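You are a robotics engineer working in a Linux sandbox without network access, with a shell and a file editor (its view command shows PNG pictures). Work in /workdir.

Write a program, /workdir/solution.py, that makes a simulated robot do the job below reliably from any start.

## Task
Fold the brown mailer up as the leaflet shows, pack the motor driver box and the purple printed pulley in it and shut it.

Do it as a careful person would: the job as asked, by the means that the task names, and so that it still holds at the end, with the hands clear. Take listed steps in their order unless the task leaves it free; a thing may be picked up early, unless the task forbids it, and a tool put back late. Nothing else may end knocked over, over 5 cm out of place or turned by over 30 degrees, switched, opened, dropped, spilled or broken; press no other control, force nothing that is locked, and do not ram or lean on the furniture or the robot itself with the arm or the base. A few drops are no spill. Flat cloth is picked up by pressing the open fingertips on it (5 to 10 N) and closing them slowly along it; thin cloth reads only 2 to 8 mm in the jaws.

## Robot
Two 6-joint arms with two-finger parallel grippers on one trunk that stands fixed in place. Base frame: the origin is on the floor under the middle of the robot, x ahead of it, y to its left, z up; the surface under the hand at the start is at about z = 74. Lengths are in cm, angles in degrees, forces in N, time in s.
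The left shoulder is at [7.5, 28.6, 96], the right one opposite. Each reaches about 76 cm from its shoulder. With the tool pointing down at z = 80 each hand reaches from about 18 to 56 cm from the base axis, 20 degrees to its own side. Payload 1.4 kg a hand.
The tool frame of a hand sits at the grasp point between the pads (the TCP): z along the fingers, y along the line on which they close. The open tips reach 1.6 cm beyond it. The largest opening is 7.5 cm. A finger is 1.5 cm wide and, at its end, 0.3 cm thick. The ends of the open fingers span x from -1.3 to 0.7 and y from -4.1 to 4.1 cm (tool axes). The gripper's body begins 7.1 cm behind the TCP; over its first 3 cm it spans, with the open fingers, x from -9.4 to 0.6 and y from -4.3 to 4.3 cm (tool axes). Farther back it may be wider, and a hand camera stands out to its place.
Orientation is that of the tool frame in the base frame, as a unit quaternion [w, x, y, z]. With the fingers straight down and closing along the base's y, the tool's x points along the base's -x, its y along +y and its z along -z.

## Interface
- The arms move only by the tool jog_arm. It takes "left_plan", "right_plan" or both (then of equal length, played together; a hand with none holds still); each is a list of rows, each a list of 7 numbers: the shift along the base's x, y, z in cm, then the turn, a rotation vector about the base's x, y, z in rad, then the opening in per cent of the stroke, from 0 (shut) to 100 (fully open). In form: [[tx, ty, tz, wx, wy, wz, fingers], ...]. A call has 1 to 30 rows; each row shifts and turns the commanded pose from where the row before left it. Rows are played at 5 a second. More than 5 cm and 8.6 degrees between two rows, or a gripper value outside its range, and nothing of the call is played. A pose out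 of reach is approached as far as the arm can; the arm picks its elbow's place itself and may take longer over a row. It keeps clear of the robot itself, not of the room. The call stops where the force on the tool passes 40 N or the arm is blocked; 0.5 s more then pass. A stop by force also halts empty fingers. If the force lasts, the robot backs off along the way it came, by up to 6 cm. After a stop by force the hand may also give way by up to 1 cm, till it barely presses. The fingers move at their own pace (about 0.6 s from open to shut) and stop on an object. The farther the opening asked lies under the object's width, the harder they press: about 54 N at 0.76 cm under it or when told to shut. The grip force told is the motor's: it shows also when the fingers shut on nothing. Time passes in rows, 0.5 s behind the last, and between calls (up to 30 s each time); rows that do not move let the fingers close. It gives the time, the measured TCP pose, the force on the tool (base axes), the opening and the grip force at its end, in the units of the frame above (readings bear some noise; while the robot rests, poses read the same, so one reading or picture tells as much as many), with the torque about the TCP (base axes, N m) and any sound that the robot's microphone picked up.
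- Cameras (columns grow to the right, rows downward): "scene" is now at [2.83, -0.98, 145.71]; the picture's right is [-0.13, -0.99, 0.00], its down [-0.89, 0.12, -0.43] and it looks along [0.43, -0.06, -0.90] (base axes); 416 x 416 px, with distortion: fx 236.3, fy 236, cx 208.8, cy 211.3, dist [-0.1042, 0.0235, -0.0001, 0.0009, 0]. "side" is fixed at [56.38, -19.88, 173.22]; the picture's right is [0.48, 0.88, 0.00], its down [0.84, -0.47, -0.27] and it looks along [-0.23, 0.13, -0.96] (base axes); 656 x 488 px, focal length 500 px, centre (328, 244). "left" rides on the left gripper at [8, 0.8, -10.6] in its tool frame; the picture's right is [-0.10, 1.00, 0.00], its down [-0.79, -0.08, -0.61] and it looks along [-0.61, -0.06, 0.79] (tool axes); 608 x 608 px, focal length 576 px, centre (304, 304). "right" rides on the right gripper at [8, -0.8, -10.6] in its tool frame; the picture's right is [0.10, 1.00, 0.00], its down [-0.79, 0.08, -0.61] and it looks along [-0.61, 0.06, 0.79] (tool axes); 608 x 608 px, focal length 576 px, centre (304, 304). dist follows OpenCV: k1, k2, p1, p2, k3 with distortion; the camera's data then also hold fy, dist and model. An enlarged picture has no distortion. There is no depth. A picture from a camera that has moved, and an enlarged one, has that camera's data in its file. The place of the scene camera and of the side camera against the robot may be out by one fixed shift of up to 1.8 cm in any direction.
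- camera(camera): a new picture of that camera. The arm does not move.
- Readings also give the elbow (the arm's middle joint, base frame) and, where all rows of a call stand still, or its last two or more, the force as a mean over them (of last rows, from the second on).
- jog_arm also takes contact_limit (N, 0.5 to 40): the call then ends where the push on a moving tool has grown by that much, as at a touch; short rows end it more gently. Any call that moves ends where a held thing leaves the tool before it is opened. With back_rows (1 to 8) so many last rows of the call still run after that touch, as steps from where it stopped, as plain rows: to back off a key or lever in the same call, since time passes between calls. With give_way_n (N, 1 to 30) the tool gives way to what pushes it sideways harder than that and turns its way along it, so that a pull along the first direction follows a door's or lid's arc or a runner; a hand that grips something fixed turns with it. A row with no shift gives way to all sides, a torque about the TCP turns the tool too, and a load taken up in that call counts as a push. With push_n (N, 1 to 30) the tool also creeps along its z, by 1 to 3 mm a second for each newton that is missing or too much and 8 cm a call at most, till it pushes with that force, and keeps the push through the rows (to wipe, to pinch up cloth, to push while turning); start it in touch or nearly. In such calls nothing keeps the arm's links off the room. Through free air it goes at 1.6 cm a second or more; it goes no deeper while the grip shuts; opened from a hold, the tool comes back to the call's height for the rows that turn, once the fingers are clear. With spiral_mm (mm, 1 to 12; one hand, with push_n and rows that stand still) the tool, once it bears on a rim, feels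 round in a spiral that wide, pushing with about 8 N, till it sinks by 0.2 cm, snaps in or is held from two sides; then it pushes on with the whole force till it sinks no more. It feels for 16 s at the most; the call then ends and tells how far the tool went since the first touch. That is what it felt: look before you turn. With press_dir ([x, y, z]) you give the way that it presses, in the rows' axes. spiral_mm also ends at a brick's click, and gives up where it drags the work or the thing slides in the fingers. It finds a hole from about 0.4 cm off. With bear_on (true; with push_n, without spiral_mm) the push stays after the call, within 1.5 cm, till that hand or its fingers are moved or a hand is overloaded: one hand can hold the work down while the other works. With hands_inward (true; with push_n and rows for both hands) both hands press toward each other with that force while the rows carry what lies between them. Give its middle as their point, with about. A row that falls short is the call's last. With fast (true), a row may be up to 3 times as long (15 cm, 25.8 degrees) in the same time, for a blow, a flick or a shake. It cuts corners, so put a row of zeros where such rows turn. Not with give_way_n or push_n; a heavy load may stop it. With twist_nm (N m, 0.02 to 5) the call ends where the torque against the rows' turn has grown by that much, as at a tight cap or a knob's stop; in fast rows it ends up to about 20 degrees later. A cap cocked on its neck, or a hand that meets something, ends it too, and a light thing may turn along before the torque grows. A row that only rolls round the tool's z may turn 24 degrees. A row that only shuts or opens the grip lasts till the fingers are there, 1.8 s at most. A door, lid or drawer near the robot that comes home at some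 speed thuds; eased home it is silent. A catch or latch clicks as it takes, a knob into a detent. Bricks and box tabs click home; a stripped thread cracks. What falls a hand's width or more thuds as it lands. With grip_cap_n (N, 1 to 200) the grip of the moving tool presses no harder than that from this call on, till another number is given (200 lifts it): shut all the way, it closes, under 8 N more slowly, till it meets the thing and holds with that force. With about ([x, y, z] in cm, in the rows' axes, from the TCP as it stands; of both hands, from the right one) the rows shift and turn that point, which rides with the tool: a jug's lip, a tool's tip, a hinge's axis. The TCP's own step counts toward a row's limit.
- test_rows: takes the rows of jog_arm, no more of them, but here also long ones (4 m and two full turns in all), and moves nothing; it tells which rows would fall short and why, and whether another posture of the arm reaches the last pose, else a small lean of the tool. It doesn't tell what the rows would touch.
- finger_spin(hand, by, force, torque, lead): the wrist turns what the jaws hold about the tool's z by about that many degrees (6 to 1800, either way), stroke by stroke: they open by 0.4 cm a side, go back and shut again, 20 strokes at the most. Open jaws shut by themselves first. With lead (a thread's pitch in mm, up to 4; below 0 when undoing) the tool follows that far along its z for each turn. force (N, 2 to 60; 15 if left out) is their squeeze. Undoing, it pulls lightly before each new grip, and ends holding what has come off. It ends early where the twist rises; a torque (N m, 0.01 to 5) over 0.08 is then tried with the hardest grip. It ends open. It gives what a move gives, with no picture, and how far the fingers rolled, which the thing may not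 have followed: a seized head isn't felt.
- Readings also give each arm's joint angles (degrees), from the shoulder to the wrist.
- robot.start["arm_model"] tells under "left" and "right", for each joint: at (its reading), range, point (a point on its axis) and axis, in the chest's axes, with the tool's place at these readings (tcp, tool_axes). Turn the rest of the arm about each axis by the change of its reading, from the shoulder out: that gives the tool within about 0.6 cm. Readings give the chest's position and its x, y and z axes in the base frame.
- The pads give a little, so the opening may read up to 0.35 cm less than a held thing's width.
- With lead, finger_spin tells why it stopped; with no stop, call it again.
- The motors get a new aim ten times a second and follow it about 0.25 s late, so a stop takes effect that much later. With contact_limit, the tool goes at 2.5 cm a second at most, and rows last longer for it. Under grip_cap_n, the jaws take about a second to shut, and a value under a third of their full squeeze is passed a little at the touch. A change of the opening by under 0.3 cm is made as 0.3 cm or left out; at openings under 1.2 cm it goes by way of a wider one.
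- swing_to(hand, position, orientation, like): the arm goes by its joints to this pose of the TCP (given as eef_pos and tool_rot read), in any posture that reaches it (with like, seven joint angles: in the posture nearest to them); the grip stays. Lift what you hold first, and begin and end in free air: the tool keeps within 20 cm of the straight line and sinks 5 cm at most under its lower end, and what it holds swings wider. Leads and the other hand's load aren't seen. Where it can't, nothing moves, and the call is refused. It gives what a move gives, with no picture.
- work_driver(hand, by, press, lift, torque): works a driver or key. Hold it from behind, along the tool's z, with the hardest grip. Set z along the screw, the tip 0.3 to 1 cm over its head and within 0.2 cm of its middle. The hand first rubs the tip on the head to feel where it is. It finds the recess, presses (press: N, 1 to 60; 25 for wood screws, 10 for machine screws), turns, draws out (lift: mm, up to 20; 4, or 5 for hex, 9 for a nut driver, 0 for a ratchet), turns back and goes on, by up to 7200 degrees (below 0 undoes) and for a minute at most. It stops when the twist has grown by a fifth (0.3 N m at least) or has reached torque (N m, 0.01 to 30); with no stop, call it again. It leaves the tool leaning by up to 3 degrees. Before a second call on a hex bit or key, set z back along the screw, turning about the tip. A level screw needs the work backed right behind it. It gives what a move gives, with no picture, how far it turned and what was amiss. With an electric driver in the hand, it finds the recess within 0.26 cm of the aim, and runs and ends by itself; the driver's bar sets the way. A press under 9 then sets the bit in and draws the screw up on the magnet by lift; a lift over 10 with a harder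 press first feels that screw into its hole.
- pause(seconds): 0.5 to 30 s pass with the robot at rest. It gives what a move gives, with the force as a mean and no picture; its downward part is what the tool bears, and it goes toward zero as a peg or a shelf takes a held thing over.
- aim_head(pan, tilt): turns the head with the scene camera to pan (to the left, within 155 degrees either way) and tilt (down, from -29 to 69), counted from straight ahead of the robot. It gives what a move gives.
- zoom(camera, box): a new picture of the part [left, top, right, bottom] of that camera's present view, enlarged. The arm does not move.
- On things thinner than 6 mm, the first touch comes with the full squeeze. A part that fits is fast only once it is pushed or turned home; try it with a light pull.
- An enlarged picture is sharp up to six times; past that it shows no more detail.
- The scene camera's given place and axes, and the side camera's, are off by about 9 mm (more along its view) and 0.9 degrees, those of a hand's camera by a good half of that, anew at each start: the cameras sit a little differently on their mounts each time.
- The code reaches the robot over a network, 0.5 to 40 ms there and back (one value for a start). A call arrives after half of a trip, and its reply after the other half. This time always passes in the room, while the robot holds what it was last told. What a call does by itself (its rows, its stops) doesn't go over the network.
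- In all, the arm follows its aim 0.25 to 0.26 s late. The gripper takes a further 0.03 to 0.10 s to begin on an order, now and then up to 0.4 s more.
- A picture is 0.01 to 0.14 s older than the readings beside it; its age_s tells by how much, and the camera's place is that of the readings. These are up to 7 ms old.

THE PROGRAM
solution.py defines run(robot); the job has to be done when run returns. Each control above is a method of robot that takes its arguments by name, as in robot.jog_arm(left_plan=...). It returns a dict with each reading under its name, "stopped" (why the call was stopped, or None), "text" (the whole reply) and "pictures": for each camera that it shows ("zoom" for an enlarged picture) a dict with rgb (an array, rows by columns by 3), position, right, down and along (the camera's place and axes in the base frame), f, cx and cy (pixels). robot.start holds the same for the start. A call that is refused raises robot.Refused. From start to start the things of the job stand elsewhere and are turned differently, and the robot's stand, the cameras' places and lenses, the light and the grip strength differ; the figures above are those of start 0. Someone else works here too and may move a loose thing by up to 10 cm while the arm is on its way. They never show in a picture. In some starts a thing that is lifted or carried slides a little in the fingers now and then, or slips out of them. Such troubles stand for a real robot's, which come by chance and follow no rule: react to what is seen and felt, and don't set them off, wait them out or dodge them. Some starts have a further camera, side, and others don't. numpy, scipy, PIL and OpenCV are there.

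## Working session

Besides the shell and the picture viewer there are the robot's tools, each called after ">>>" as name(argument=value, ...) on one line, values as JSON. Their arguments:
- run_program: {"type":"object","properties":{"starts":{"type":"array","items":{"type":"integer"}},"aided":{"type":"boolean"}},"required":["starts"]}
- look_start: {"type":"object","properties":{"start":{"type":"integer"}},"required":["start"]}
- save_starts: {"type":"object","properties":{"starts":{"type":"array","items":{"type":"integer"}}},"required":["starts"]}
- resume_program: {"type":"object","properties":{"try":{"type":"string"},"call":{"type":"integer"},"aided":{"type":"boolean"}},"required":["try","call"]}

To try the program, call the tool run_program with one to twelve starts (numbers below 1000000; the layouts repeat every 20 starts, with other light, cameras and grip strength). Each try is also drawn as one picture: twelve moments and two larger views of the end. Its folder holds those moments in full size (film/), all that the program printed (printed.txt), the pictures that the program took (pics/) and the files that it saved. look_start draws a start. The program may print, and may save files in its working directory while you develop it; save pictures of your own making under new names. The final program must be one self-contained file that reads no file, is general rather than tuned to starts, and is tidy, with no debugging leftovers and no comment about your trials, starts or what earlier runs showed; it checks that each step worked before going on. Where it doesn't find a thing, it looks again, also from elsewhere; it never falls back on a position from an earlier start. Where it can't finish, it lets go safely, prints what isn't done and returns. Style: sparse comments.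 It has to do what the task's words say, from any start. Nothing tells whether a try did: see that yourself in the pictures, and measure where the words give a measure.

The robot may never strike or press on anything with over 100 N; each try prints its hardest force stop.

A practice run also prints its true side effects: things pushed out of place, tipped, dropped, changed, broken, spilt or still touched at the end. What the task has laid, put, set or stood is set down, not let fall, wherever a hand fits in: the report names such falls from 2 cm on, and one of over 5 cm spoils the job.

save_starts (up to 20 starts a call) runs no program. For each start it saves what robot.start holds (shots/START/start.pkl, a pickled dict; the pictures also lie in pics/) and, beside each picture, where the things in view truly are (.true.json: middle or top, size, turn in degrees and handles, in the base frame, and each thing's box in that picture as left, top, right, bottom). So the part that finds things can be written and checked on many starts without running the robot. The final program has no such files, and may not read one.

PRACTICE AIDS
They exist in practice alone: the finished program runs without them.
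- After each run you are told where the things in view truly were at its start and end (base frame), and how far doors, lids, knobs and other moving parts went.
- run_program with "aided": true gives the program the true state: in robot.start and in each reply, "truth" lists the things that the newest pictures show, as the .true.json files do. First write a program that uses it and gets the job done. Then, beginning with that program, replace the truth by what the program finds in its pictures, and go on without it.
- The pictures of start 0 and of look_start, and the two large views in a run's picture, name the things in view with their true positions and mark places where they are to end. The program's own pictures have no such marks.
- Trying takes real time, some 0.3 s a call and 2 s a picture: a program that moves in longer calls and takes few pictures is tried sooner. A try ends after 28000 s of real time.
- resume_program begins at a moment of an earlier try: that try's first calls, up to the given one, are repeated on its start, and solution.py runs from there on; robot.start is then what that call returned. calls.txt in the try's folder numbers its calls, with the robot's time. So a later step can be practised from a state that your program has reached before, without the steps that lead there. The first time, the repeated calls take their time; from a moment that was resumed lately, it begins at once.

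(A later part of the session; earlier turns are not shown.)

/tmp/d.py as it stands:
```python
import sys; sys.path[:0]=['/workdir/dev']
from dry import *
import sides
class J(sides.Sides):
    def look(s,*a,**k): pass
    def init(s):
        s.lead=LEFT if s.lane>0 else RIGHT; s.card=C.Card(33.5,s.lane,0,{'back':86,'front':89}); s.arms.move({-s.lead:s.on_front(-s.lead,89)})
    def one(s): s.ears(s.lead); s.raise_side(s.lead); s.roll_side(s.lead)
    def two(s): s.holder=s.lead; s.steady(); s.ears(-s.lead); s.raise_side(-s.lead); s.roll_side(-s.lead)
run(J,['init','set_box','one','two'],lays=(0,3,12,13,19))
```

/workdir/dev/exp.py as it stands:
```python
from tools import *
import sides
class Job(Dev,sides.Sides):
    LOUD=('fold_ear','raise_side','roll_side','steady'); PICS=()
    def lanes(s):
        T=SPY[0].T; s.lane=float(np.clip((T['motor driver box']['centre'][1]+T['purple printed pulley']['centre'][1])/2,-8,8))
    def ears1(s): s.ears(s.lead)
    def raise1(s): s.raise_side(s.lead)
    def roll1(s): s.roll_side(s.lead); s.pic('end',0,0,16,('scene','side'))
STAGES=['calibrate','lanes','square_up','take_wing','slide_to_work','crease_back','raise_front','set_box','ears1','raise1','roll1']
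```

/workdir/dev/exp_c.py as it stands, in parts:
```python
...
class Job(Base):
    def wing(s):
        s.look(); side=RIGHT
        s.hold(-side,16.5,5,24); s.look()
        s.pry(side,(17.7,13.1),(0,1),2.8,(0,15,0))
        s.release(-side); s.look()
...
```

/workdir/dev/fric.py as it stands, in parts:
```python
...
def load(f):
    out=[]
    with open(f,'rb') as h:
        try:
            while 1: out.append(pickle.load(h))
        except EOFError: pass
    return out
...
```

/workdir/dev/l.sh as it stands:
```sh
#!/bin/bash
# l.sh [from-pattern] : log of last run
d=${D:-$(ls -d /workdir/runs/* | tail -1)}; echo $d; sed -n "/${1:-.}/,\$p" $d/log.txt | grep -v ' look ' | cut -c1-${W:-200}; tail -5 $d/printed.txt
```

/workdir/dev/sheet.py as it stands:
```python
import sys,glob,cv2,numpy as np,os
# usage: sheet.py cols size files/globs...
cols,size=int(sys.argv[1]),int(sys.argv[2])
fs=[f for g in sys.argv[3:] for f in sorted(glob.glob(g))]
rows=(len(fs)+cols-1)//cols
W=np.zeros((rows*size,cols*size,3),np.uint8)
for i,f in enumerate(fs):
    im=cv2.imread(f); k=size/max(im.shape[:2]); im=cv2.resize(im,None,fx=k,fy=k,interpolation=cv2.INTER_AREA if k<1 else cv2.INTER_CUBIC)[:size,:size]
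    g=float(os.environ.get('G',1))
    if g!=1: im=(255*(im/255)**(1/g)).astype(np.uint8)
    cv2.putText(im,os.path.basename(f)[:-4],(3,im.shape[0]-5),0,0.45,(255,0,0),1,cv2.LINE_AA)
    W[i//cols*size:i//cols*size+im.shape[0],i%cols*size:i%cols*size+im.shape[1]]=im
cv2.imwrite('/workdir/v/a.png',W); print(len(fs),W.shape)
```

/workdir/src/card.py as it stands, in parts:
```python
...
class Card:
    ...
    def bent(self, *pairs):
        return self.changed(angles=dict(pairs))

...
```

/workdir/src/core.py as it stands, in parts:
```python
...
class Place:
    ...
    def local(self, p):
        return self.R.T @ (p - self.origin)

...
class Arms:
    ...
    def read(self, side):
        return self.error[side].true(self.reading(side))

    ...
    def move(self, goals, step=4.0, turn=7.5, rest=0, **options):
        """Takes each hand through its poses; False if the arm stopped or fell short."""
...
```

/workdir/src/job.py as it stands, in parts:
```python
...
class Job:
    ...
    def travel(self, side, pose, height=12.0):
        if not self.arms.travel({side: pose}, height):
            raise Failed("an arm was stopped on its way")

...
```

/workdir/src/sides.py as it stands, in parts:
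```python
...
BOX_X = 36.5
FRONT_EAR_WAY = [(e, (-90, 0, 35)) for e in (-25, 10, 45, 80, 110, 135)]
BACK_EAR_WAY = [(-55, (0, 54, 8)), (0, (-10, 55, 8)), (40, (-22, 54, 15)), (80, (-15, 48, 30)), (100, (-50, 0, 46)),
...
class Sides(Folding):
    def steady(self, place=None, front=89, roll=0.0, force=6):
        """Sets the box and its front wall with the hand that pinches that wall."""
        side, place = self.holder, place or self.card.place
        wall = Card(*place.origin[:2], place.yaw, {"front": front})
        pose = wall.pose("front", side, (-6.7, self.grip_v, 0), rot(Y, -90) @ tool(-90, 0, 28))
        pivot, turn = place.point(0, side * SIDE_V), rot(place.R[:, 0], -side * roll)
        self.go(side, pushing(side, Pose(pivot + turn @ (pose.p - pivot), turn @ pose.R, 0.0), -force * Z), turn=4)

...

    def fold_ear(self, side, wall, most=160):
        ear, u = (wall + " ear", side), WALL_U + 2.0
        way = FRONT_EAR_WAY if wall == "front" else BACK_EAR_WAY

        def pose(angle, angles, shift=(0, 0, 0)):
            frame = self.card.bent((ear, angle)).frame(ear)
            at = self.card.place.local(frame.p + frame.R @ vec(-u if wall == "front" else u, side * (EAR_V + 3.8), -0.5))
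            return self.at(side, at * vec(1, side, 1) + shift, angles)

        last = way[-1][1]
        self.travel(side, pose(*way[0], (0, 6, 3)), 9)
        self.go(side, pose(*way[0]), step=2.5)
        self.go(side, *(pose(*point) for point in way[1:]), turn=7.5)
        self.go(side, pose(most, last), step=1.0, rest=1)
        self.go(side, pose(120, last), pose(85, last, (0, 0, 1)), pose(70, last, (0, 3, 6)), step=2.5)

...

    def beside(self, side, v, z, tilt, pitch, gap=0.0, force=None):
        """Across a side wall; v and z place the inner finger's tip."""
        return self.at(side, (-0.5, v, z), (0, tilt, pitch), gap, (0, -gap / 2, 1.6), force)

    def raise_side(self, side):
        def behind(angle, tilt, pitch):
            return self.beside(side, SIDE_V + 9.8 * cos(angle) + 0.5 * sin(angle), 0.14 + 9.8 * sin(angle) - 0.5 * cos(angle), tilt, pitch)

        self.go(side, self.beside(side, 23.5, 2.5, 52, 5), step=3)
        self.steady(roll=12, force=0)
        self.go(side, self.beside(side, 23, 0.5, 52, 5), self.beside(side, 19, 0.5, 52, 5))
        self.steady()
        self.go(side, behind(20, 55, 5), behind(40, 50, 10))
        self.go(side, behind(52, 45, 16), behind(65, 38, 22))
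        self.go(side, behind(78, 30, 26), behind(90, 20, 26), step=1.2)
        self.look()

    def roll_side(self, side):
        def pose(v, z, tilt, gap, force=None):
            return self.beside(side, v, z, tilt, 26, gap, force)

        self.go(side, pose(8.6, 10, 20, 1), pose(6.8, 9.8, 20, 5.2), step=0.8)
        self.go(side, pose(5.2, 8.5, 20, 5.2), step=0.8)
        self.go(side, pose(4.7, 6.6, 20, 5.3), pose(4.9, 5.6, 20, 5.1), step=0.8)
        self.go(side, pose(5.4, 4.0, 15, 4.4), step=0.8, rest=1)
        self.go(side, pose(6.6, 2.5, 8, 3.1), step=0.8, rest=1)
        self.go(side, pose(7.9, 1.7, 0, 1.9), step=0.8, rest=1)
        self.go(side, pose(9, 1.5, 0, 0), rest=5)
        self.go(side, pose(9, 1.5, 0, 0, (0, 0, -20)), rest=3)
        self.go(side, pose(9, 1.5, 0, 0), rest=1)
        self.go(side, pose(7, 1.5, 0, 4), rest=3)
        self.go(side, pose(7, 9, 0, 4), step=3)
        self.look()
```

View /workdir/v/a.png

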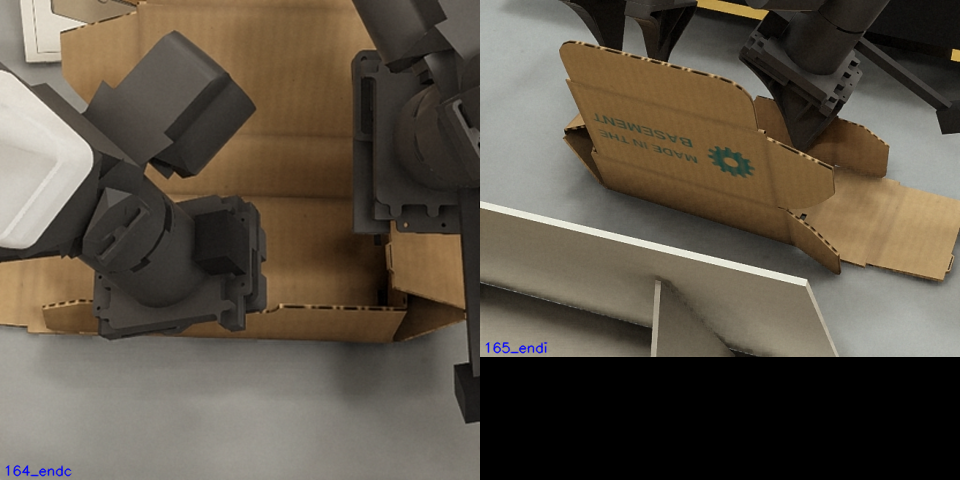

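```bash
cd /workdir && python3 - <<'E'
p='src/sides.py'; s=open(p).read()
a=s.index('    def fold_ear'); b=s.index('    def beside')
s=s[:a]+'''    def behind_ear(self, side, wall, angle, angles, shift=(0, 0, 0)):
        ear, u = (wall + " ear", side), WALL_U + 1.7
        frame = self.card.bent((ear, angle)).frame(ear)
        at = self.card.place.local(frame.p + frame.R @ vec(-u if wall == "front" else u, side * (EAR_V + 3.8), -0.5))
        return self.at(side, at * vec(1, side, 1) + shift, angles)

    def sweep_ear(self, side, wall, angles, way):
        def pose(angle, shift=(0, 0, 0)):
            return self.behind_ear(side, wall, angle, angles, shift)

        self.travel(side, pose(way[0], (0, 6, 3)), 7)
        self.go(side, pose(way[0]), step=2.5)
        self.go(side, *map(pose, way[1:-1]), step=2)
        self.go(side, pose(way[-1]), step=1.0, rest=1)
        self.go(side, *(pose(angle) for angle in (120, 85) if angle < way[-1]), pose(70, (0, 3, 4)), step=2.5)

    def ears(self, side):
        self.sweep_ear(side, "back", (0, 58, 8), (-55, -10, 30, 65, 95))
        self.sweep_ear(side, "back", (-90, -28, 31), (25, 70, 105, 135, 163))
        self.sweep_ear(side, "front", (-90, 0, 35), (-25, 10, 45, 80, 110, 135, 163))
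        self.go(side, self.at(side, (-1, 24, 9), (0, 45, 15)), step=4, turn=7.5)
        self.look()

    def nudge_back(self, side):
        def pose(u, v):
            return self.at(side, (u, v, 13), (0, 52, 2))

        self.go(side, pose(0, 20), pose(9.5, 19), pose(9.5, 6), step=3)
        self.go(side, pose(4.6, 6), step=1, rest=1)
        self.go(side, pose(9.5, 6), pose(9.5, 19), pose(0, 22), step=3)
        self.look()

'''+s[b:]
a=s.index('FRONT_EAR_WAY'); b=s.index('\n\nclass')
s=s[:a]+s[b:]
s=s.replace('''        self.steady()
        self.go(side, behind(20''','''        self.steady()
        self.look()
        self.go(side, behind(20''')
open(p,'w').write(s)
p='dev/exp.py'; s=open(p).read()
s=s.replace("'fold_ear'","'sweep_ear','nudge_back'").replace("def raise1(s): s.raise_side","def nudge1(s): s.nudge_back(s.lead)\n    def raise1(s): s.raise_side").replace("'ears1','raise1'","'ears1','nudge1','raise1'")
open(p,'w').write(s)
E
sed -i 's/s.ears(s.lead); s.raise/s.ears(s.lead); s.nudge_back(s.lead); s.raise/' /tmp/d.py; python3 /tmp/d.py
```

```text
time 124
roll_side85<one8 joint (35, 0, -1, (27, 23, 140, 4, 100, 24)) stand -0.1 0
roll_side86<one8 joint (35, 0, -1, (27, 23, 140, 4, 100, 24)) stand 0.7 0
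roll_side85<two9 joint (50, 12, -1, (42, 34, 125, 14, 104, 39)) stand 0.4 12
roll_side86<two9 joint (50, 19, -1, (41, 32, 125, 12, 105, 38)) stand 1.0 12
```

>>> resume_program(try="runs/053_start10", call=129, aided=true)

```text
start 10: the program ran to its end; ended at 246 s after 48 calls; force stops 0; side effects: post box front is still touched; picture: runs/055_start10/film.png
truly, at the start (base frame, cm): brown mailer middle [23.6, -8.5, 74.1], turned -93.0 degrees; motor driver box middle [36.0, 23.1, 74.9], turned -75.0 degrees; brown mailer inside top [24.0, -8.5, 74.3], turned -93.0 degrees; purple printed pulley middle [39.0, -37.5, 74.8], turned -175.0 degrees; brown mailer left outer wall middle [24.1, 3.8, 74.1], turned to -0.0 degrees (shut 90.0, open 0.0); brown mailer left wall top middle [24.3, 7.1, 74.1], turned to 0.0 degrees (shut 90.0, open 0.0); brown mailer left back ear middle [32.3, 2.5, 74.1], turned to 0.0 degrees (shut 90.0, open 0.0); brown mailer right back ear middle [31.3, -20.2, 74.1], turned to 0.0 degrees (shut 90.0, open 0.0); brown mailer left inner wall middle [24.4, 10.3, 74.1], turned to 0.0 degrees (shut 90.0, open 0.0); brown mailer right lid wing middle [39.7, -19.6, 74.1], turned to 0.0 degrees (shut 90.0, open 0.0); brown mailer right inner wall middle [22.7, -27.2, 74.1], turned to 0.0 degrees (shut 90.0, open 0.0); brown mailer right wall top middle [22.9, -24.0, 74.1], turned to 0.0 degrees (shut 90.0, open 0.0); brown mailer left front ear middle [15.9, 3.3, 74.1], turned to -0.0 degrees (shut 90.0, open 0.0); brown mailer right outer wall middle [23.0, -20.7, 74.1], turned to -0.0 degrees (shut 90.0, open 0.0); brown mailer left lid wing middle [40.6, 1.1, 74.1], turned to 0.0 degrees (shut 90.0, open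 0.0); brown mailer back wall middle [31.9, -8.8, 74.1], turned to -0.0 degrees (shut 90.0, open 0.0)
truly, at the end (base frame, cm): brown mailer middle [36.9, -6.4, 74.1], turned -92.0 degrees; motor driver box middle [36.0, 23.1, 74.9], turned -75.0 degrees; brown mailer inside top [37.3, -6.4, 74.3], turned -92.0 degrees; purple printed pulley middle [39.0, -37.5, 74.8], turned -175.0 degrees; brown mailer right inner wall middle [36.6, -16.5, 80.2], turned to 63.4 degrees (shut 90.0, open 0.0); brown mailer left front ear middle [31.9, 5.1, 77.0], turned to 1.3 degrees (shut 90.0, open 0.0); brown mailer front wall middle [31.5, -6.2, 77.1], turned to 89.2 degrees (shut 90.0, open 0.0); brown mailer right wall top middle [36.5, -19.3, 79.1], turned to 50.6 degrees (shut 90.0, open 0.0); brown mailer right front ear middle [33.6, -15.5, 77.0], turned to 85.9 degrees (shut 90.0, open 0.0); brown mailer right lid wing middle [43.0, -17.0, 85.3], turned to 0.4 degrees (shut 90.0, open 0.0); brown mailer right outer wall middle [36.6, -17.6, 76.5], turned to 51.4 degrees (shut 90.0, open 0.0); brown mailer left outer wall middle [37.4, 5.9, 74.2], turned to 0.8 degrees (shut 90.0, open 0.0); brown mailer right back ear middle [40.0, -15.8, 77.2], turned to 82.2 degrees (shut 90.0, open 0.0); brown mailer left wall top middle [37.5, 9.2, 74.2], turned to 1.1 degrees (shut 90.0, open 0.0); brown mailer lid middle [43.3, -6.6, 85.3], turned to 1.1 degrees (shut 90.0, open 0.0); brown mailer back wall middle [42.6, -6.6, 77.1], turned to 84.5 degrees (shut 90.0, open 0.0)
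truly, parts that move: brown mailer left outer wall turns from 90 (shut) to 0 (open) degrees: -0 at the start, -0 to 2.9 on the way, 0.8 at the end; brown mailer left wall top turns from 90 (shut) to 0 (open) degrees: 0 at the start, -0.1 to 8 on the way, 1.1 at the end; brown mailer left back ear turns from 90 (shut) to 0 (open) degrees: 0 at the start, -18.4 to 0 on the way, -18.4 at the end; brown mailer right back ear turns from 90 (shut) to 0 (open) degrees: 0 at the start, -23.5 to 153.3 on the way, 82.2 at the end; brown mailer left inner wall turns from 90 (shut) to 0 (open) degrees: 0 at the start, 0 to 1.2 on the way, 1.2 at the end; brown mailer right lid wing turns from 90 (shut) to 0 (open) degrees: 0 at the start, -1 to 0.4 on the way, 0.4 at the end; brown mailer right inner wall turns from 90 (shut) to 0 (open) degrees: 0 at the start, 0 to 110.2 on the way, 63.4 at the end; brown mailer right wall top turns from 90 (shut) to 0 (open) degrees: 0 at the start, 0 to 91.5 on the way, 50.6 at the end
```

```bash
cd /workdir && dev/l.sh
```

```text
/workdir/runs/055_start10
resumed after set_box 129
131 sweep_35: M37.0,-7.4,-2 back=85 front=88 Lbe=-18 Rbe=-23 | r 8.7,-10.6,2.0 e-0.3,0.2,0.5 F-5,2,2 w0.0 j30 f+/Rbear*@3 f-/Rbear*@3
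132 sweep_36: M36.9,-7.4,-2 Rbe=58 | r 2.6,-11.2,2.2 e0.2,-0.1,0.0 F-3,0,1 w0.0 j30 f+/Rbear*@0 f-/Rbear*@0
133 sweep_37: Rbe=90 | r 1.7,-9.1,2.1 e-0.1,0.1,-0.1 F1,-2,-1 w0.0 j31 f+/Rbear*@0 f-/Rbear*@0
134 sweep_38: Rbe=44 | r 1.9,-13.7,6.0 e-0.4,0.1,-0.1 F3,-1,-2 w0.0 j31 
136 sweep_35: Rbe=50 | r 4.7,-12.7,2.1 e0.2,-0.0,0.2 F-1,-0,-2 w0.0 j29 f+/Rbear0.1@2 f-/Rbear*@2
137 sweep_36: back=83 Rbe=129 | r 2.1,-7.0,1.8 e-0.6,-0.3,-0.3 F-3,-2,-2 w0.0 j28 f+/Rbear0.1@0 f-/Rbear0.2@0
138 sweep_37: back=81 Rbe=153 | r 3.3,-5.7,1.8 e-0.7,-0.2,-0.2 F-1,-2,1 w0.0 j31 f+/Rbear0.2@0
139 sweep_38: Rbe=78 | r 1.9,-13.6,5.8 e-0.4,0.2,-0.3 F-1,1,-1 w0.0 j25 
141 sweep_35: | r -7.7,-12.1,2.0 e-0.3,0.1,0.3 F1,-1,-0 w0.0 j28 
142 sweep_36: M37.0,-7.3,-2 Rfe=137 | r -2.7,-7.1,1.9 e-0.3,-0.3,-0.0 F0,-2,-1 w0.0 j43 f+/Rfear0.1@2 f-/Rfear*@2
143 sweep_37: Rfe=160 | r -3.7,-5.7,1.9 e0.2,-0.1,0.0 F3,-1,0 w0.0 j40 f+/Rfear0.2@1 f-/front*@5 f-/Rfear*@2
144 sweep_38: Rfe=82 | r -2.4,-13.8,5.8 e-0.4,0.1,-0.1 F-1,1,-2 w0.0 j35 
147 =ears1: M37.0,-7.3,-2 back=81 front=88 Lbe=-18 Rbe=78? Rfe=82 
CK ears1 call 147 clock 208 real 55
148 nudge_51: | r 9.3,-5.9,12.6 e-0.2,0.1,-0.4 F-3,-0,1 w0.0 j37 
149 nudge_52: back=93 lid=4 | r 4.8,-5.9,12.9 e0.2,0.1,-0.1 F3,-1,-0 w0.0 j37 f+/lid*@1 f+/Rwing*@4 f-/lid*@2 f-/Rwing*@4
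150 nudge_53: M36.9,-7.3,-2 lid=1 | r -0.2,-21.6,13.2 e-0.3,0.3,0.2 F5,-1,-2 w0.0 j19 
152 =nudge1: M36.9,-7.3,-2 back=91 front=88 Lbe=-18 Rbe=78? Rfe=82 
CK nudge1 call 152 clock 217 real 17
153 raise_64: | r -0.6,-23.3,2.9 e-0.1,0.2,0.4 F2,-1,1 w0.0 j38 
154 steady13: M37.1,-7.0,-2 z2.8 t12 Louter=3 Ltop=8 | l -5.5,5.4,2.8 e0.1,0.1,0.6 F-1,-0,5 w0.2 j48 f+/front*@2 f+/Lfear0.3@5 f-/front*@2 f-/Lfear0.3@5
155 raise_66: | r -0.9,-19.3,0.5 e-0.3,0.0,0.0 F0,-2,-2 w0.0 j38 f+/T+0.3 f+/Rinner*@0 f-/Rinner0.2@0
156 steady13: M36.9,-6.6,-2 Louter=1 Ltop=1 Rinner=4 Router=9 Rtop=5 | l -5.6,5.3,1.2 e0.9,-0.9,1.4 F0,0,2 w0.2 j57 f+/front*@2 f-/front0.1@3
158 raise_69: back=87 Rinner=8 Router=31 Rtop=9 | r -0.5,-17.1,5.7 e0.0,0.1,-0.3 F3,-4,-2 w0.0 j38 f+/Rinner0.2@0 f-/Rinner*@1
159 raise_70: back=84 Rbe=83 Rfe=86 Rinner=6 Router=57 Rtop=7 | r -0.6,-14.1,8.9 e-0.1,-0.2,0.1 F3,-2,-1 w0.0 j35 f+/Rinner*@0 f-/Rinner*@1
160 raise_71: Rbe=88 Rfe=89 Router=83 | r -0.7,-10.1,9.9 e-0.2,-0.2,-0.1 F-0,-3,-3 w0.0 j37 f+/Rinner*@0 f-/Rinner*@1
162 =raise1: M36.9,-6.6,-2 back=84 front=89 Lbe=-18 Rbe=88 Rfe=89 Rinner=5 Router=83 Rtop=6 
CK raise1 call 162 clock 228 real 27
163 roll_s78: Rinner=14 Router=90 Rtop=22 | r -0.7,-9.5,9.3 e-0.2,-0.2,0.4 F1,-1,4 w5.2 j37 f-/Rinner*@0
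164 roll_s79: Rtop=48 | r -0.7,-7.9,7.9 e-0.2,-0.3,0.3 F0,-1,3 w5.2 j37 f-/Rinner*@0
165 roll_s80: Rtop=85 | r -0.5,-7.0,5.2 e0.0,0.3,0.4 F-0,-1,4 w5.2 j34 f+/Rfear0.2@0 f+/Router*@-0 f-/Rinner0.1@0
166 roll_s81: M36.9,-6.5,-2 Rinner=26 Rtop=90 | r -0.3,-7.3,4.2 e0.1,0.3,0.8 F-2,-1,4 w4.4 j35 f+/Rfear0.2@0 f+/Router*@0 f-/Rinner0.1@0
167 roll_s82: Rinner=56 | r -0.1,-7.9,3.0 e0.3,0.3,0.7 F-2,-2,4 w3.0 j37 f+/Rfear0.2@0 f+/Router*@0 f-/Rinner0.1@0
168 roll_s83: Rinner=71 | r -0.1,-8.4,2.8 e0.4,0.6,1.1 F-2,-3,8 w2.0 j41 f+/Rfear0.2@1 f+/Rbear0.3@1 f+/Router*@2 f+/Rtop*@4 f-/Rinner0.1@0
169 roll_s84: M37.0,-6.4,-2 Rinner=110 Rtop=70 | r -0.1,-8.9,2.8 e0.5,0.3,1.3 F-2,-1,10 w0.8 j41 f+/Rfear0.1@1 f+/Rbear0.2@1 f+/Router*@2 f+/Rtop*@3 f-/Rtop0.1@3 f-/Rinner*@2
170 roll_s85: | r -0.7,-9.2,2.2 e5.6,2.7,4.3 F-1,-3,27 w0.8 j41 f+/Router0.1@3 f+/Rtop0.2@4 f-/Rfear0.1@1 f-/Rtop*@4 f-/Rinner*@2
171 roll_s86: | r -0.0,-8.9,2.8 e0.5,0.3,1.3 F-5,-3,12 w0.8 j41 f+/Rfear0.1@2 f+/Rbear0.2@1 f+/Router*@2 f+/Rtop*@3 f-/Rtop0.1@3 f-/Rinner*@2
172 roll_s87: Rinner=90 Router=88 | r -0.2,-8.8,2.1 e0.3,0.4,0.6 F1,0,3 w4.0 j41 f-/Rinner0.1@0
173 roll_s88: M36.9,-6.4,-2 Rbe=82 Rfe=86 Rinner=63 Router=52 Rtop=51 | r -1.0,-9.1,8.7 e-0.5,0.1,-0.3 F0,-0,-3 w4.0 j46 
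177 =roll1: M36.9,-6.4,-2 back=84 front=89 Lbe=-18? Rbe=82 Rfe=86 Rinner=63 Router=51 Rtop=51 
CK roll1 call 177 clock 246 real 45
```

```bash
cd /workdir
python3 - <<'E'
p='src/sides.py'; s=open(p).read()
a=s.index('        self.go(side, pose(9, 1.5, 0, 0), rest=5)'); b=s.index('        self.go(side, pose(7, 1.5, 0, 4), rest=3)')
s=s[:a]+'''        for cap in (4, 6, 9, 13, 20):
            self.go(side, pose(8.8, 1.7, 0, 0), rest=8, grip_cap_n=cap)
        self.go(side, pose(8.8, 1.7, 0, 0), rest=8, grip_cap_n=5)
        self.go(side, pose(8.8, 1.7, 0, 1.3), rest=3, grip_cap_n=200)
'''+s[b:]
open(p,'w').write(s)
E
```

```text
(no output)
```

>>> resume_program(try="runs/055_start10", call=162, aided=true)

```text
start 10: the program ran to its end; ended at 252 s after 13 calls; force stops 0; side effects: post box front is still touched; picture: runs/056_start10/film.png
truly, at the start (base frame, cm): brown mailer middle [23.6, -8.5, 74.1], turned -93.0 degrees; motor driver box middle [36.0, 23.1, 74.9], turned -75.0 degrees; brown mailer inside top [24.0, -8.5, 74.3], turned -93.0 degrees; purple printed pulley middle [39.0, -37.5, 74.8], turned -175.0 degrees; brown mailer left outer wall middle [24.1, 3.8, 74.1], turned to -0.0 degrees (shut 90.0, open 0.0); brown mailer left wall top middle [24.3, 7.1, 74.1], turned to 0.0 degrees (shut 90.0, open 0.0); brown mailer left back ear middle [32.3, 2.5, 74.1], turned to 0.0 degrees (shut 90.0, open 0.0); brown mailer right back ear middle [31.3, -20.2, 74.1], turned to 0.0 degrees (shut 90.0, open 0.0); brown mailer left inner wall middle [24.4, 10.3, 74.1], turned to 0.0 degrees (shut 90.0, open 0.0); brown mailer right lid wing middle [39.7, -19.6, 74.1], turned to 0.0 degrees (shut 90.0, open 0.0); brown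 mailer right inner wall middle [22.7, -27.2, 74.1], turned to 0.0 degrees (shut 90.0, open 0.0); brown mailer right wall top middle [22.9, -24.0, 74.1], turned to 0.0 degrees (shut 90.0, open 0.0); brown mailer left front ear middle [15.9, 3.3, 74.1], turned to -0.0 degrees (shut 90.0, open 0.0); brown mailer right outer wall middle [23.0, -20.7, 74.1], turned to -0.0 degrees (shut 90.0, open 0.0); brown mailer left lid wing middle [40.6, 1.1, 74.1], turned to 0.0 degrees (shut 90.0, open 0.0); brown mailer back wall middle [31.9, -8.8, 74.1], turned to -0.0 degrees (shut 90.0, open 0.0)
truly, at the end (base frame, cm): brown mailer middle [37.2, -6.7, 74.2], turned -92.0 degrees; motor driver box middle [36.0, 23.1, 74.9], turned -75.0 degrees; brown mailer inside top [37.6, -6.7, 74.4], turned -92.0 degrees; purple printed pulley middle [39.0, -37.5, 74.8], turned -175.0 degrees; brown mailer right inner wall middle [36.8, -15.3, 77.5], turned to 109.1 degrees (shut 90.0, open 0.0); brown mailer right outer wall middle [36.8, -16.0, 77.2], turned to 89.8 degrees (shut 90.0, open 0.0); brown mailer right front ear middle [33.7, -15.5, 77.2], turned to 89.5 degrees (shut 90.0, open 0.0); brown mailer right wall top middle [36.8, -15.7, 80.3], turned to 69.5 degrees (shut 90.0, open 0.0); brown mailer right back ear middle [40.1, -15.8, 77.3], turned to 89.5 degrees (shut 90.0, open 0.0); brown mailer left front ear middle [32.2, 4.9, 77.0], turned to 1.2 degrees (shut 90.0, open 0.0); brown mailer front wall middle [31.7, -6.5, 77.2], turned to 88.0 degrees (shut 90.0, open 0.0); brown mailer left outer wall middle [37.6, 5.6, 74.2], turned to 0.8 degrees (shut 90.0, open 0.0); brown mailer right lid wing middle [43.2, -17.2, 85.4], turned to 0.4 degrees (shut 90.0,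 open 0.0); brown mailer back wall middle [42.9, -6.9, 77.1], turned to 84.4 degrees (shut 90.0, open 0.0); brown mailer left wall top middle [37.7, 8.9, 74.2], turned to 1.3 degrees (shut 90.0, open 0.0); brown mailer left back ear middle [44.0, 4.3, 76.9], turned to -18.4 degrees (shut 90.0, open 0.0)
truly, parts that move: brown mailer left outer wall turns from 90 (shut) to 0 (open) degrees: -0 at the start, -0 to 2.9 on the way, 0.8 at the end; brown mailer left wall top turns from 90 (shut) to 0 (open) degrees: 0 at the start, -0.1 to 8 on the way, 1.3 at the end; brown mailer left back ear turns from 90 (shut) to 0 (open) degrees: 0 at the start, -18.4 to 0 on the way, -18.4 at the end; brown mailer right back ear turns from 90 (shut) to 0 (open) degrees: 0 at the start, -23.5 to 153.3 on the way, 89.5 at the end; brown mailer left inner wall turns from 90 (shut) to 0 (open) degrees: 0 at the start, 0 to 1.2 on the way, 1.2 at the end; brown mailer right lid wing turns from 90 (shut) to 0 (open) degrees: 0 at the start, -1 to 0.4 on the way, 0.4 at the end; brown mailer right inner wall turns from 90 (shut) to 0 (open) degrees: 0 at the start, 0 to 109.1 on the way, 109.1 at the end; brown mailer right wall top turns from 90 (shut) to 0 (open) degrees: 0 at the start, 0 to 91.6 on the way, 69.5 at the end
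```

```bash
cd /workdir && dev/l.sh roll_s83
```

```text
/workdir/runs/056_start10
168 roll_s83: Rinner=70 | r -0.0,-8.3,2.8 e0.4,0.5,1.0 F-3,-4,6 w2.1 j41 f+/Rfear0.2@1 f+/Rbear0.3@1 f+/Router*@2 f+/Rtop0.1@3 f-/Rinner0.1@0
169 roll_s85: | r -0.0,-8.3,2.8 e0.4,0.5,1.0 F-3,-3,6 w2.1 j41 f+/Rfear0.2@1 f+/Rbear0.2@1 f+/Router*@2 f+/Rtop0.0@3 f-/Rinner0.1@0
170 roll_s85: | r -0.0,-8.3,2.8 e0.4,0.5,1.0 F-3,-2,6 w2.1 j41 f+/Rfear0.2@1 f+/Rbear0.2@1 f+/Router*@2 f+/Rtop0.1@3 f-/Rinner0.1@0
171 roll_s85: | r -0.0,-8.3,2.8 e0.4,0.5,1.0 F-2,-2,6 w2.1 j41 f+/Rfear0.2@1 f+/Rbear0.2@1 f+/Router*@2 f+/Rtop0.1@3 f-/Rinner0.1@0
172 roll_s85: Rinner=72 | r -0.0,-8.3,2.8 e0.4,0.5,1.0 F-2,-2,7 w2.1 j41 f+/Rfear0.2@1 f+/Rbear0.2@1 f+/Router*@2 f+/Rtop0.1@3 f-/Rinner0.1@0
173 roll_s85: Rinner=74 Rtop=88 | r -0.0,-8.3,2.7 e0.4,0.5,1.0 F-3,-3,7 w2.0 j41 f+/Rfear0.2@1 f+/Rbear0.2@1 f+/Router*@2 f+/Rtop0.0@3 f-/Rinner0.1@0
174 roll_s86: | r -0.0,-8.3,2.7 e0.4,0.5,1.0 F-2,-3,6 w2.0 j41 f+/Rfear0.2@2 f+/Rbear0.2@1 f+/Router*@2 f+/Rtop*@3 f-/Rinner0.1@0
   !! 175 252.0 stopped in row 4 (right hand): the held thing left the tool; the commanded pose is now the measured one ['stopped in row 4 (right hand): the held thing left the tool; the commanded pos
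175 roll_s87: M37.2,-6.7,-2 Rinner=109 Rtop=70 | r -0.3,-8.8,2.3 e0.0,0.0,0.0 F0,-0,-0 w1.3 j41 f+/Rfear0.3@2 f+/Router*@2 f+/Rtop0.1@4 f-/Rinner0.3@1
])(*st[1:])
    ~~~~~~~~~~~~~~~^^
  File "/workdir/dev/exp.py", line 10, in roll1
    def roll1(s): s.roll_side(s.lead); s.pic('end',0,0,16,('scene','side'))
                  ~~~~~~~~~~~^^^^^^^^
  File "/workdir/src/sides.py", line 87, in roll_side
    self.go(side, pose(8.8, 1.7, 0, 1.3), rest=3, grip_cap_n=200)
    ~~~~~~~^^^^^^^^^^^^^^^^^^^^^^^^^^^^^^^^^^^^^^^^^^^^^^^^^^^^^^
  File "/workdir/src/job.py", line 30, in go
    self.both({side: poses}, **options)
    ~~~~~~~~~^^^^^^^^^^^^^^^^^^^^^^^^^^
  File "/workdir/dev/tools.py", line 33, in both
    try: super().both(goals,*a,**k)
         ~~~~~~~~~~~~^^^^^^^^^^^^^^
  File "/workdir/src/job.py", line 27, in both
    raise Failed("an arm was stopped: " + (self.arms.now["stopped"] or "out of reach"))
core.Failed: an arm was stopped: stopped in row 4 (right hand): the held thing left the tool; the commanded pose is now the measured one

175 error: 
```

```bash
cd /workdir && python3 - <<'E'
import sys,glob,os,pickle; sys.path[:0]=['src','dev']
f=max(glob.glob('dev/ck/*.pkl'),key=os.path.getmtime); D=pickle.load(open(f,'rb')); print(D['done'][-1])
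for k,t in D['T'].items():
    if any(w in k for w in('right inner','right wall top','right outer','brown','inside','right front','post')): print(k,{a:b for a,b in t.items() if a not in('name','box','boxes','t')})
E
ls runs/056_start10/film; grep -o "sound[^\n]*" runs/056_start10/printed.txt | head -3; python3 - <<'E'
import pickle
f=open('/workdir/runs/056_start10/jog.pkl','rb'); pickle.load(f)
try:
  while 1:
    n,kw,r=pickle.load(f); print(n,r['right_width'],r['right_grip_force'],[k for k in r if not k.startswith(('left','right'))] if n==170 else '')
except EOFError: pass
E
```

```text
roll1
brown mailer {'centre': [36.9, -6.4, 74.1], 'size': [18.6, 10.8, 0.3], 'yaw': -92.0, 'tilt': 0, 'foot_top_z': [74.0, 74.3]}
inside {'top': [37.3, -6.4, 74.3], 'size': [14.2, 8.1], 'yaw': -92.0}
right inner wall {'centre': [36.6, -16.5, 80.2], 'handles': [[36.7, -14.4, 80.7]], 'moves': 'turns', 'axis': [-1.0, 0.03, 0.0], 'pivot': [36.5, -19.3, 79.4], 'now': 63.4, 'shut_open': [90.0, 0.0]}
right wall top {'centre': [36.5, -19.3, 79.1], 'moves': 'turns', 'axis': [-1.0, 0.03, 0.0], 'pivot': [36.5, -19.4, 78.8], 'now': 50.6, 'shut_open': [90.0, 0.0]}
right outer wall {'centre': [36.6, -17.6, 76.5], 'moves': 'turns', 'axis': [-1.0, 0.03, 0.0], 'pivot': [36.6, -15.7, 74.1], 'now': 51.4, 'shut_open': [90.0, 0.0]}
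right front ear {'centre': [33.6, -15.5, 77.0], 'handles': [[35.4, -15.7, 76.6]], 'moves': 'turns', 'axis': [-0.01, 0.0, 1.0], 'pivot': [31.2, -15.2, 77.2], 'now': 85.9, 'shut_open': [90.0, 0.0]}
00_173s.png
01_184s.png
02_184s.png
03_194s.png
04_207s.png
05_207s.png
06_218s.png
07_218s.png
08_231s.png
09_243s.png
10_243s.png
11_252s.png
163 5.15 0.0 
164 5.15 0.1 
165 5.15 0.1 
166 4.42 0.9 
167 2.94 1.3 
168 2.07 16.2 
169 2.09 7.6 
170 2.09 7.3 ['stopped', 'text', 'clock', 'chest position', 'chest axes', 'head pan, tilt']
171 2.09 7.3 
172 2.07 10.1 
173 2.02 16.1 
174 2.05 7.8 
175 1.31 0.1 
```

```bash
cd /workdir && python3 - <<'E'
p='src/sides.py'; s=open(p).read()
a=s.index('        for cap in (4, 6'); b=s.index('        self.go(side, pose(7, 1.5, 0, 4), rest=3)')
s=s[:a]+'''        self.arms.move({side: pose(8.6, 2.6, 0, 1.3)}, rest=4)
        self.go(side, pose(8.6, 2.6, 0, 1.3), rest=2)
        self.pic('in',0,9*side,7,(NAME[side],))
        self.go(side, pose(8.6, 1.2, 0, 1.3), rest=2)
        self.go(side, pose(8.4, 1.5, 0, 1.7), rest=2)
        self.go(side, pose(8.2, 1.5, 0, 2.2), rest=2)
'''+s[b:]
open(p,'w').write(s)
E
```

```text
(no output)
```

>>> resume_program(try="runs/055_start10", call=162, aided=true)

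```text
start 10: the program ran to its end; ended at 247 s after 18 calls; force stops 0; side effects: post box front is still touched; picture: runs/057_start10/film.png
truly, at the start (base frame, cm): brown mailer middle [23.6, -8.5, 74.1], turned -93.0 degrees; motor driver box middle [36.0, 23.1, 74.9], turned -75.0 degrees; brown mailer inside top [24.0, -8.5, 74.3], turned -93.0 degrees; purple printed pulley middle [39.0, -37.5, 74.8], turned -175.0 degrees; brown mailer left outer wall middle [24.1, 3.8, 74.1], turned to -0.0 degrees (shut 90.0, open 0.0); brown mailer left wall top middle [24.3, 7.1, 74.1], turned to 0.0 degrees (shut 90.0, open 0.0); brown mailer left back ear middle [32.3, 2.5, 74.1], turned to 0.0 degrees (shut 90.0, open 0.0); brown mailer right back ear middle [31.3, -20.2, 74.1], turned to 0.0 degrees (shut 90.0, open 0.0); brown mailer left inner wall middle [24.4, 10.3, 74.1], turned to 0.0 degrees (shut 90.0, open 0.0); brown mailer right lid wing middle [39.7, -19.6, 74.1], turned to 0.0 degrees (shut 90.0, open 0.0); brown mailer right inner wall middle [22.7, -27.2, 74.1], turned to 0.0 degrees (shut 90.0, open 0.0); brown mailer right wall top middle [22.9, -24.0, 74.1], turned to 0.0 degrees (shut 90.0, open 0.0); brown mailer left front ear middle [15.9, 3.3, 74.1], turned to -0.0 degrees (shut 90.0, open 0.0); brown mailer right outer wall middle [23.0, -20.7, 74.1], turned to -0.0 degrees (shut 90.0, open 0.0); brown mailer left lid wing middle [40.6, 1.1, 74.1], turned to 0.0 degrees (shut 90.0, open 0.0); brown mailer back wall middle [31.9, -8.8, 74.1], turned to -0.0 degrees (shut 90.0, open 0.0)
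truly, at the end (base frame, cm): brown mailer middle [37.1, -6.7, 74.2], turned -92.0 degrees; motor driver box middle [36.0, 23.1, 74.9], turned -75.0 degrees; brown mailer inside top [37.5, -6.7, 74.4], turned -92.0 degrees; purple printed pulley middle [39.0, -37.5, 74.8], turned -175.0 degrees; brown mailer right wall top middle [36.7, -15.6, 80.2], turned to 76.4 degrees (shut 90.0, open 0.0); brown mailer left front ear middle [32.1, 4.9, 77.0], turned to 1.2 degrees (shut 90.0, open 0.0); brown mailer front wall middle [31.6, -6.4, 77.2], turned to 88.3 degrees (shut 90.0, open 0.0); brown mailer right inner wall middle [36.7, -15.3, 77.4], turned to 102.7 degrees (shut 90.0, open 0.0); brown mailer right outer wall middle [36.7, -16.0, 77.2], turned to 89.7 degrees (shut 90.0, open 0.0); brown mailer right front ear middle [33.6, -15.5, 77.1], turned to 89.5 degrees (shut 90.0, open 0.0); brown mailer right lid wing middle [43.1, -17.2, 85.4], turned to 0.4 degrees (shut 90.0, open 0.0); brown mailer right back ear middle [40.0, -15.8, 77.3], turned to 89.5 degrees (shut 90.0, open 0.0); brown mailer left outer wall middle [37.6, 5.6, 74.2], turned to 0.8 degrees (shut 90.0, open 0.0); brown mailer left wall top middle [37.7, 8.9, 74.3], turned to 1.3 degrees (shut 90.0, open 0.0); brown mailer lid middle [43.5, -6.9, 85.3], turned to 1.1 degrees (shut 90.0, open 0.0); brown mailer back wall middle [42.8, -6.9, 77.1], turned to 84.4 degrees (shut 90.0, open 0.0)
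truly, parts that move: brown mailer left outer wall turns from 90 (shut) to 0 (open) degrees: -0 at the start, -0 to 0.9 on the way, 0.8 at the end; brown mailer left wall top turns from 90 (shut) to 0 (open) degrees: 0 at the start, 0 to 1.3 on the way, 1.3 at the end; brown mailer left back ear turns from 90 (shut) to 0 (open) degrees: 0 at the start, -18.4 to 0 on the way, -18.4 at the end; brown mailer right back ear turns from 90 (shut) to 0 (open) degrees: 0 at the start, 0 to 90.1 on the way, 89.5 at the end; brown mailer left inner wall turns from 90 (shut) to 0 (open) degrees: 0 at the start, 0 to 0 on the way, 0 at the end; brown mailer right lid wing turns from 90 (shut) to 0 (open) degrees: 0 at the start, 0 to 0.4 on the way, 0.4 at the end; brown mailer right inner wall turns from 90 (shut) to 0 (open) degrees: 0 at the start, 0 to 103.7 on the way, 102.7 at the end; brown mailer right wall top turns from 90 (shut) to 0 (open) degrees: 0 at the start, 0 to 91.4 on the way, 76.4 at the end
```

```bash
cd /workdir && dev/l.sh roll_s83; python3 dev/sheet.py 3 420 "runs/057_start10/s/*"
```

```text
/workdir/runs/057_start10
168 roll_s83: Rinner=70 | r -0.0,-8.3,2.8 e0.4,0.5,1.0 F-3,-4,7 w2.1 j41 f+/Rfear0.2@1 f+/Rbear0.3@1 f+/Router*@2 f+/Rtop0.1@4 f-/Rinner0.1@0
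   !! 169 237.9 stopped in row 4 (right hand): the held thing left the tool; the commanded pose is now the measured one ['stopped in row 4 (right hand): the held thing left the tool; the commanded pos
170 roll_s85: M37.1,-6.6,-2 Rinner=103 Rtop=76 | r -0.7,-9.2,2.6 e-0.0,0.1,-0.0 F-0,-0,0 w1.3 j41 f+/Router0.3@2 f-/Rtop0.2@3 f-/Rinner*@1
172 roll_s87: | r -0.7,-9.1,1.4 e-0.0,0.1,0.2 F-1,-1,2 w1.3 j40 f+/Router0.3@3 f-/Rtop0.2@4 f-/Rinner*@1
173 roll_s88: | r -0.9,-9.2,1.4 e-0.2,0.0,-0.1 F-0,0,-1 w1.7 j40 f-/Rtop0.3@4 f-/Rinner0.1@1
174 roll_s89: | r -0.9,-9.2,1.4 e-0.2,0.1,-0.1 F-0,0,-0 w2.2 j40 f-/Rinner0.3@0
175 roll_s90: M37.1,-6.7,-2 | r -1.0,-9.0,1.5 e-0.2,-0.1,-0.0 F-1,-1,0 w4.0 j40 
176 roll_s91: | r -1.2,-8.9,8.7 e-0.4,0.0,-0.3 F-1,-1,-2 w4.0 j46 
180 =roll1: M37.1,-6.7,-2 back=84 front=88 Lbe=-18? Rbe=90 Rfe=90 Rinner=103 Router=90 Rtop=76 
CK roll1 call 180 clock 247 real 43
3 (420, 1260, 3)
```

View /workdir/v/a.png

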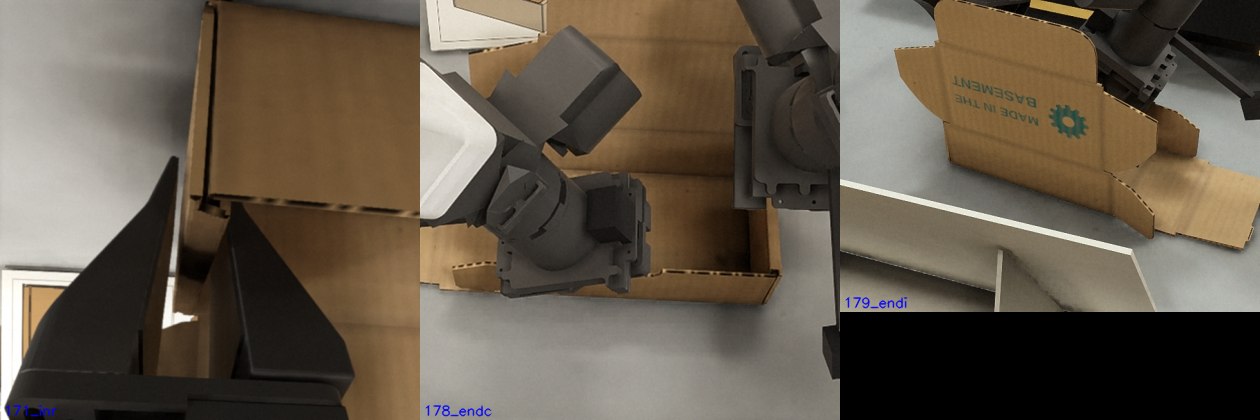

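```bash
cd /workdir && python3 - <<'E'
p='src/sides.py'; s=open(p).read()
s+='''
    def seat_side(self, side):
        def pose(z, force=0):
            return self.at(side, (-0.8, 8.8, z), (-90, 0, 12), 3.0, force=(0, 0, -force))

        self.go(side, pose(9), step=3, turn=7.5)
        self.go(side, pose(6.3), step=1.5)
        for force in (5, 10, 16, 24, 32):
            self.go(side, pose(6.1, force), step=1.0, rest=1)
        self.go(side, pose(6.3), pose(9))
        self.look()
'''
open(p,'w').write(s)
p='dev/exp.py'; s=open(p).read()
s=s.replace("'nudge_back'","'nudge_back','seat_side'").replace("    def raise1","    def seat1(s): s.seat_side(s.lead)\n    def raise1").replace("'roll1']","'roll1','seat1']")
open(p,'w').write(s)
E
```

```text
(no output)
```

>>> resume_program(try="runs/057_start10", call=180, aided=true)

```text
start 10: the program ran to its end; ended at 260 s after 10 calls; force stops 0; side effects: post box front is still touched; picture: runs/058_start10/film.png
truly, at the start (base frame, cm): brown mailer middle [23.6, -8.5, 74.1], turned -93.0 degrees; motor driver box middle [36.0, 23.1, 74.9], turned -75.0 degrees; brown mailer inside top [24.0, -8.5, 74.3], turned -93.0 degrees; purple printed pulley middle [39.0, -37.5, 74.8], turned -175.0 degrees; brown mailer left outer wall middle [24.1, 3.8, 74.1], turned to -0.0 degrees (shut 90.0, open 0.0); brown mailer left wall top middle [24.3, 7.1, 74.1], turned to 0.0 degrees (shut 90.0, open 0.0); brown mailer left back ear middle [32.3, 2.5, 74.1], turned to 0.0 degrees (shut 90.0, open 0.0); brown mailer right back ear middle [31.3, -20.2, 74.1], turned to 0.0 degrees (shut 90.0, open 0.0); brown mailer left inner wall middle [24.4, 10.3, 74.1], turned to 0.0 degrees (shut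 90.0, open 0.0); brown mailer right lid wing middle [39.7, -19.6, 74.1], turned to 0.0 degrees (shut 90.0, open 0.0); brown mailer right inner wall middle [22.7, -27.2, 74.1], turned to 0.0 degrees (shut 90.0, open 0.0); brown mailer right wall top middle [22.9, -24.0, 74.1], turned to 0.0 degrees (shut 90.0, open 0.0); brown mailer left front ear middle [15.9, 3.3, 74.1], turned to -0.0 degrees (shut 90.0, open 0.0); brown mailer right outer wall middle [23.0, -20.7, 74.1], turned to -0.0 degrees (shut 90.0, open 0.0); brown mailer left lid wing middle [40.6, 1.1, 74.1], turned to 0.0 degrees (shut 90.0, open 0.0); brown mailer back wall middle [31.9, -8.8, 74.1], turned to -0.0 degrees (shut 90.0, open 0.0)
truly, at the end (base frame, cm): brown mailer middle [37.1, -6.6, 74.2], turned -93.0 degrees; motor driver box middle [36.0, 23.1, 74.9], turned -75.0 degrees; brown mailer inside top [37.5, -6.6, 74.3], turned -93.0 degrees; purple printed pulley middle [39.0, -37.5, 74.8], turned -175.0 degrees; brown mailer right wall top middle [36.7, -15.6, 80.1], turned to 80.4 degrees (shut 90.0, open 0.0); brown mailer left front ear middle [32.1, 5.0, 77.0], turned to 1.2 degrees (shut 90.0, open 0.0); brown mailer front wall middle [31.6, -6.4, 77.1], turned to 88.4 degrees (shut 90.0, open 0.0); brown mailer right lid wing middle [42.3, -17.2, 85.3], turned to 0.4 degrees (shut 90.0, open 0.0); brown mailer right inner wall middle [36.7, -15.2, 77.3], turned to 98.8 degrees (shut 90.0, open 0.0); brown mailer right outer wall middle [36.7, -15.9, 77.1], turned to 89.6 degrees (shut 90.0, open 0.0); brown mailer right front ear middle [33.6, -15.5, 77.0], turned to 89.5 degrees (shut 90.0, open 0.0); brown mailer right back ear middle [39.8, -15.7, 77.0], turned to 89.5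 degrees (shut 90.0, open 0.0); brown mailer left outer wall middle [37.6, 5.7, 74.2], turned to 0.8 degrees (shut 90.0, open 0.0); brown mailer left wall top middle [37.8, 9.0, 74.3], turned to 1.3 degrees (shut 90.0, open 0.0); brown mailer lid middle [42.7, -6.9, 85.3], turned to 1.1 degrees (shut 90.0, open 0.0); brown mailer back wall middle [42.6, -6.8, 77.1], turned to 88.0 degrees (shut 90.0, open 0.0)
truly, parts that move: brown mailer left outer wall turns from 90 (shut) to 0 (open) degrees: -0 at the start, -0 to 0.9 on the way, 0.8 at the end; brown mailer left wall top turns from 90 (shut) to 0 (open) degrees: 0 at the start, 0 to 1.3 on the way, 1.3 at the end; brown mailer left back ear turns from 90 (shut) to 0 (open) degrees: 0 at the start, -18.4 to 0 on the way, -18.4 at the end; brown mailer right back ear turns from 90 (shut) to 0 (open) degrees: 0 at the start, 0 to 90.1 on the way, 89.5 at the end; brown mailer left inner wall turns from 90 (shut) to 0 (open) degrees: 0 at the start, 0 to 0 on the way, 0 at the end; brown mailer right lid wing turns from 90 (shut) to 0 (open) degrees: 0 at the start, 0 to 0.4 on the way, 0.4 at the end; brown mailer right inner wall turns from 90 (shut) to 0 (open) degrees: 0 at the start, 0 to 103.7 on the way, 98.8 at the end; brown mailer right wall top turns from 90 (shut) to 0 (open) degrees: 0 at the start, 0 to 91.4 on the way, 80.4 at the end
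```

```bash
cd /workdir && dev/l.sh
```

```text
/workdir/runs/058_start10
resumed after roll1 180
181 seat_s98: M37.1,-6.7,-2 back=84 front=88 Lbe=-18? Rbe=90 Rfe=90 Rinner=103 Router=90 Rtop=76 | r -0.9,-9.0,9.0 e-0.2,-0.2,0.0 F-2,-1,-0 w3.1 j45 
182 seat_s99: | r -0.8,-8.9,6.5 e-0.0,-0.1,0.2 F1,-0,2 w3.1 j51 f+/Rtop0.2@0 f-/Rtop0.2@0
183 seat_s101: M37.0,-6.6,-3 Rinner=100 Rtop=79 | r -0.8,-9.1,6.1 e0.6,0.2,1.0 F-1,-1,5 w3.1 j51 f+/Router*@0 f+/Rtop*@0 f+/Rinner0.1@0 f-/Router0.1@0 f-/Rtop*@0 f-/Rinner0.1@0
   !! 184 253.2 None ['heard: click, click']
184 seat_s101: M37.1,-6.6,-3 | r -0.9,-9.2,6.1 e1.4,0.5,1.8 F-5,-2,9 w3.1 j51 f+/Router*@-0 f+/Rtop*@0 f+/Rinner*@0 f-/Router*@0 f-/Rtop*@0 f-/Rinner*@0
185 seat_s101: back=88 | r -0.9,-9.1,6.0 e2.3,1.1,2.8 F-0,0,16 w3.1 j51 f+/Router*@-0 f+/Rtop*@0 f+/Rinner*@0 f-/Router*@-0 f-/Rtop*@0 f-/Rinner*@0
186 seat_s101: | r -1.1,-9.3,5.9 e3.6,1.6,3.9 F-1,0,24 w3.1 j51 f+/Router*@-0 f+/Rtop*@0 f+/Rinner*@0 f-/Router*@0 f-/Rtop*@0 f-/Rinner*@0
187 seat_s101: | r -1.3,-9.5,5.5 e4.8,2.1,4.7 F-1,-0,30 w3.1 j51 f+/Router*@0 f+/Rtop*@0 f+/Rinner*@0 f-/Rfear*@0 f-/Router*@0 f-/Rtop*@0 f-/Rinner*@0
188 seat_s102: | r -0.8,-9.0,8.8 e-0.2,-0.1,-0.2 F1,1,-1 w3.1 j46 
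190 =seat1: M37.1,-6.6,-3 back=88 front=88 Lbe=-18? Rbe=90 Rfe=90 Rinner=99 Router=90 Rtop=80 
CK seat1 call 190 clock 260 real 24
```

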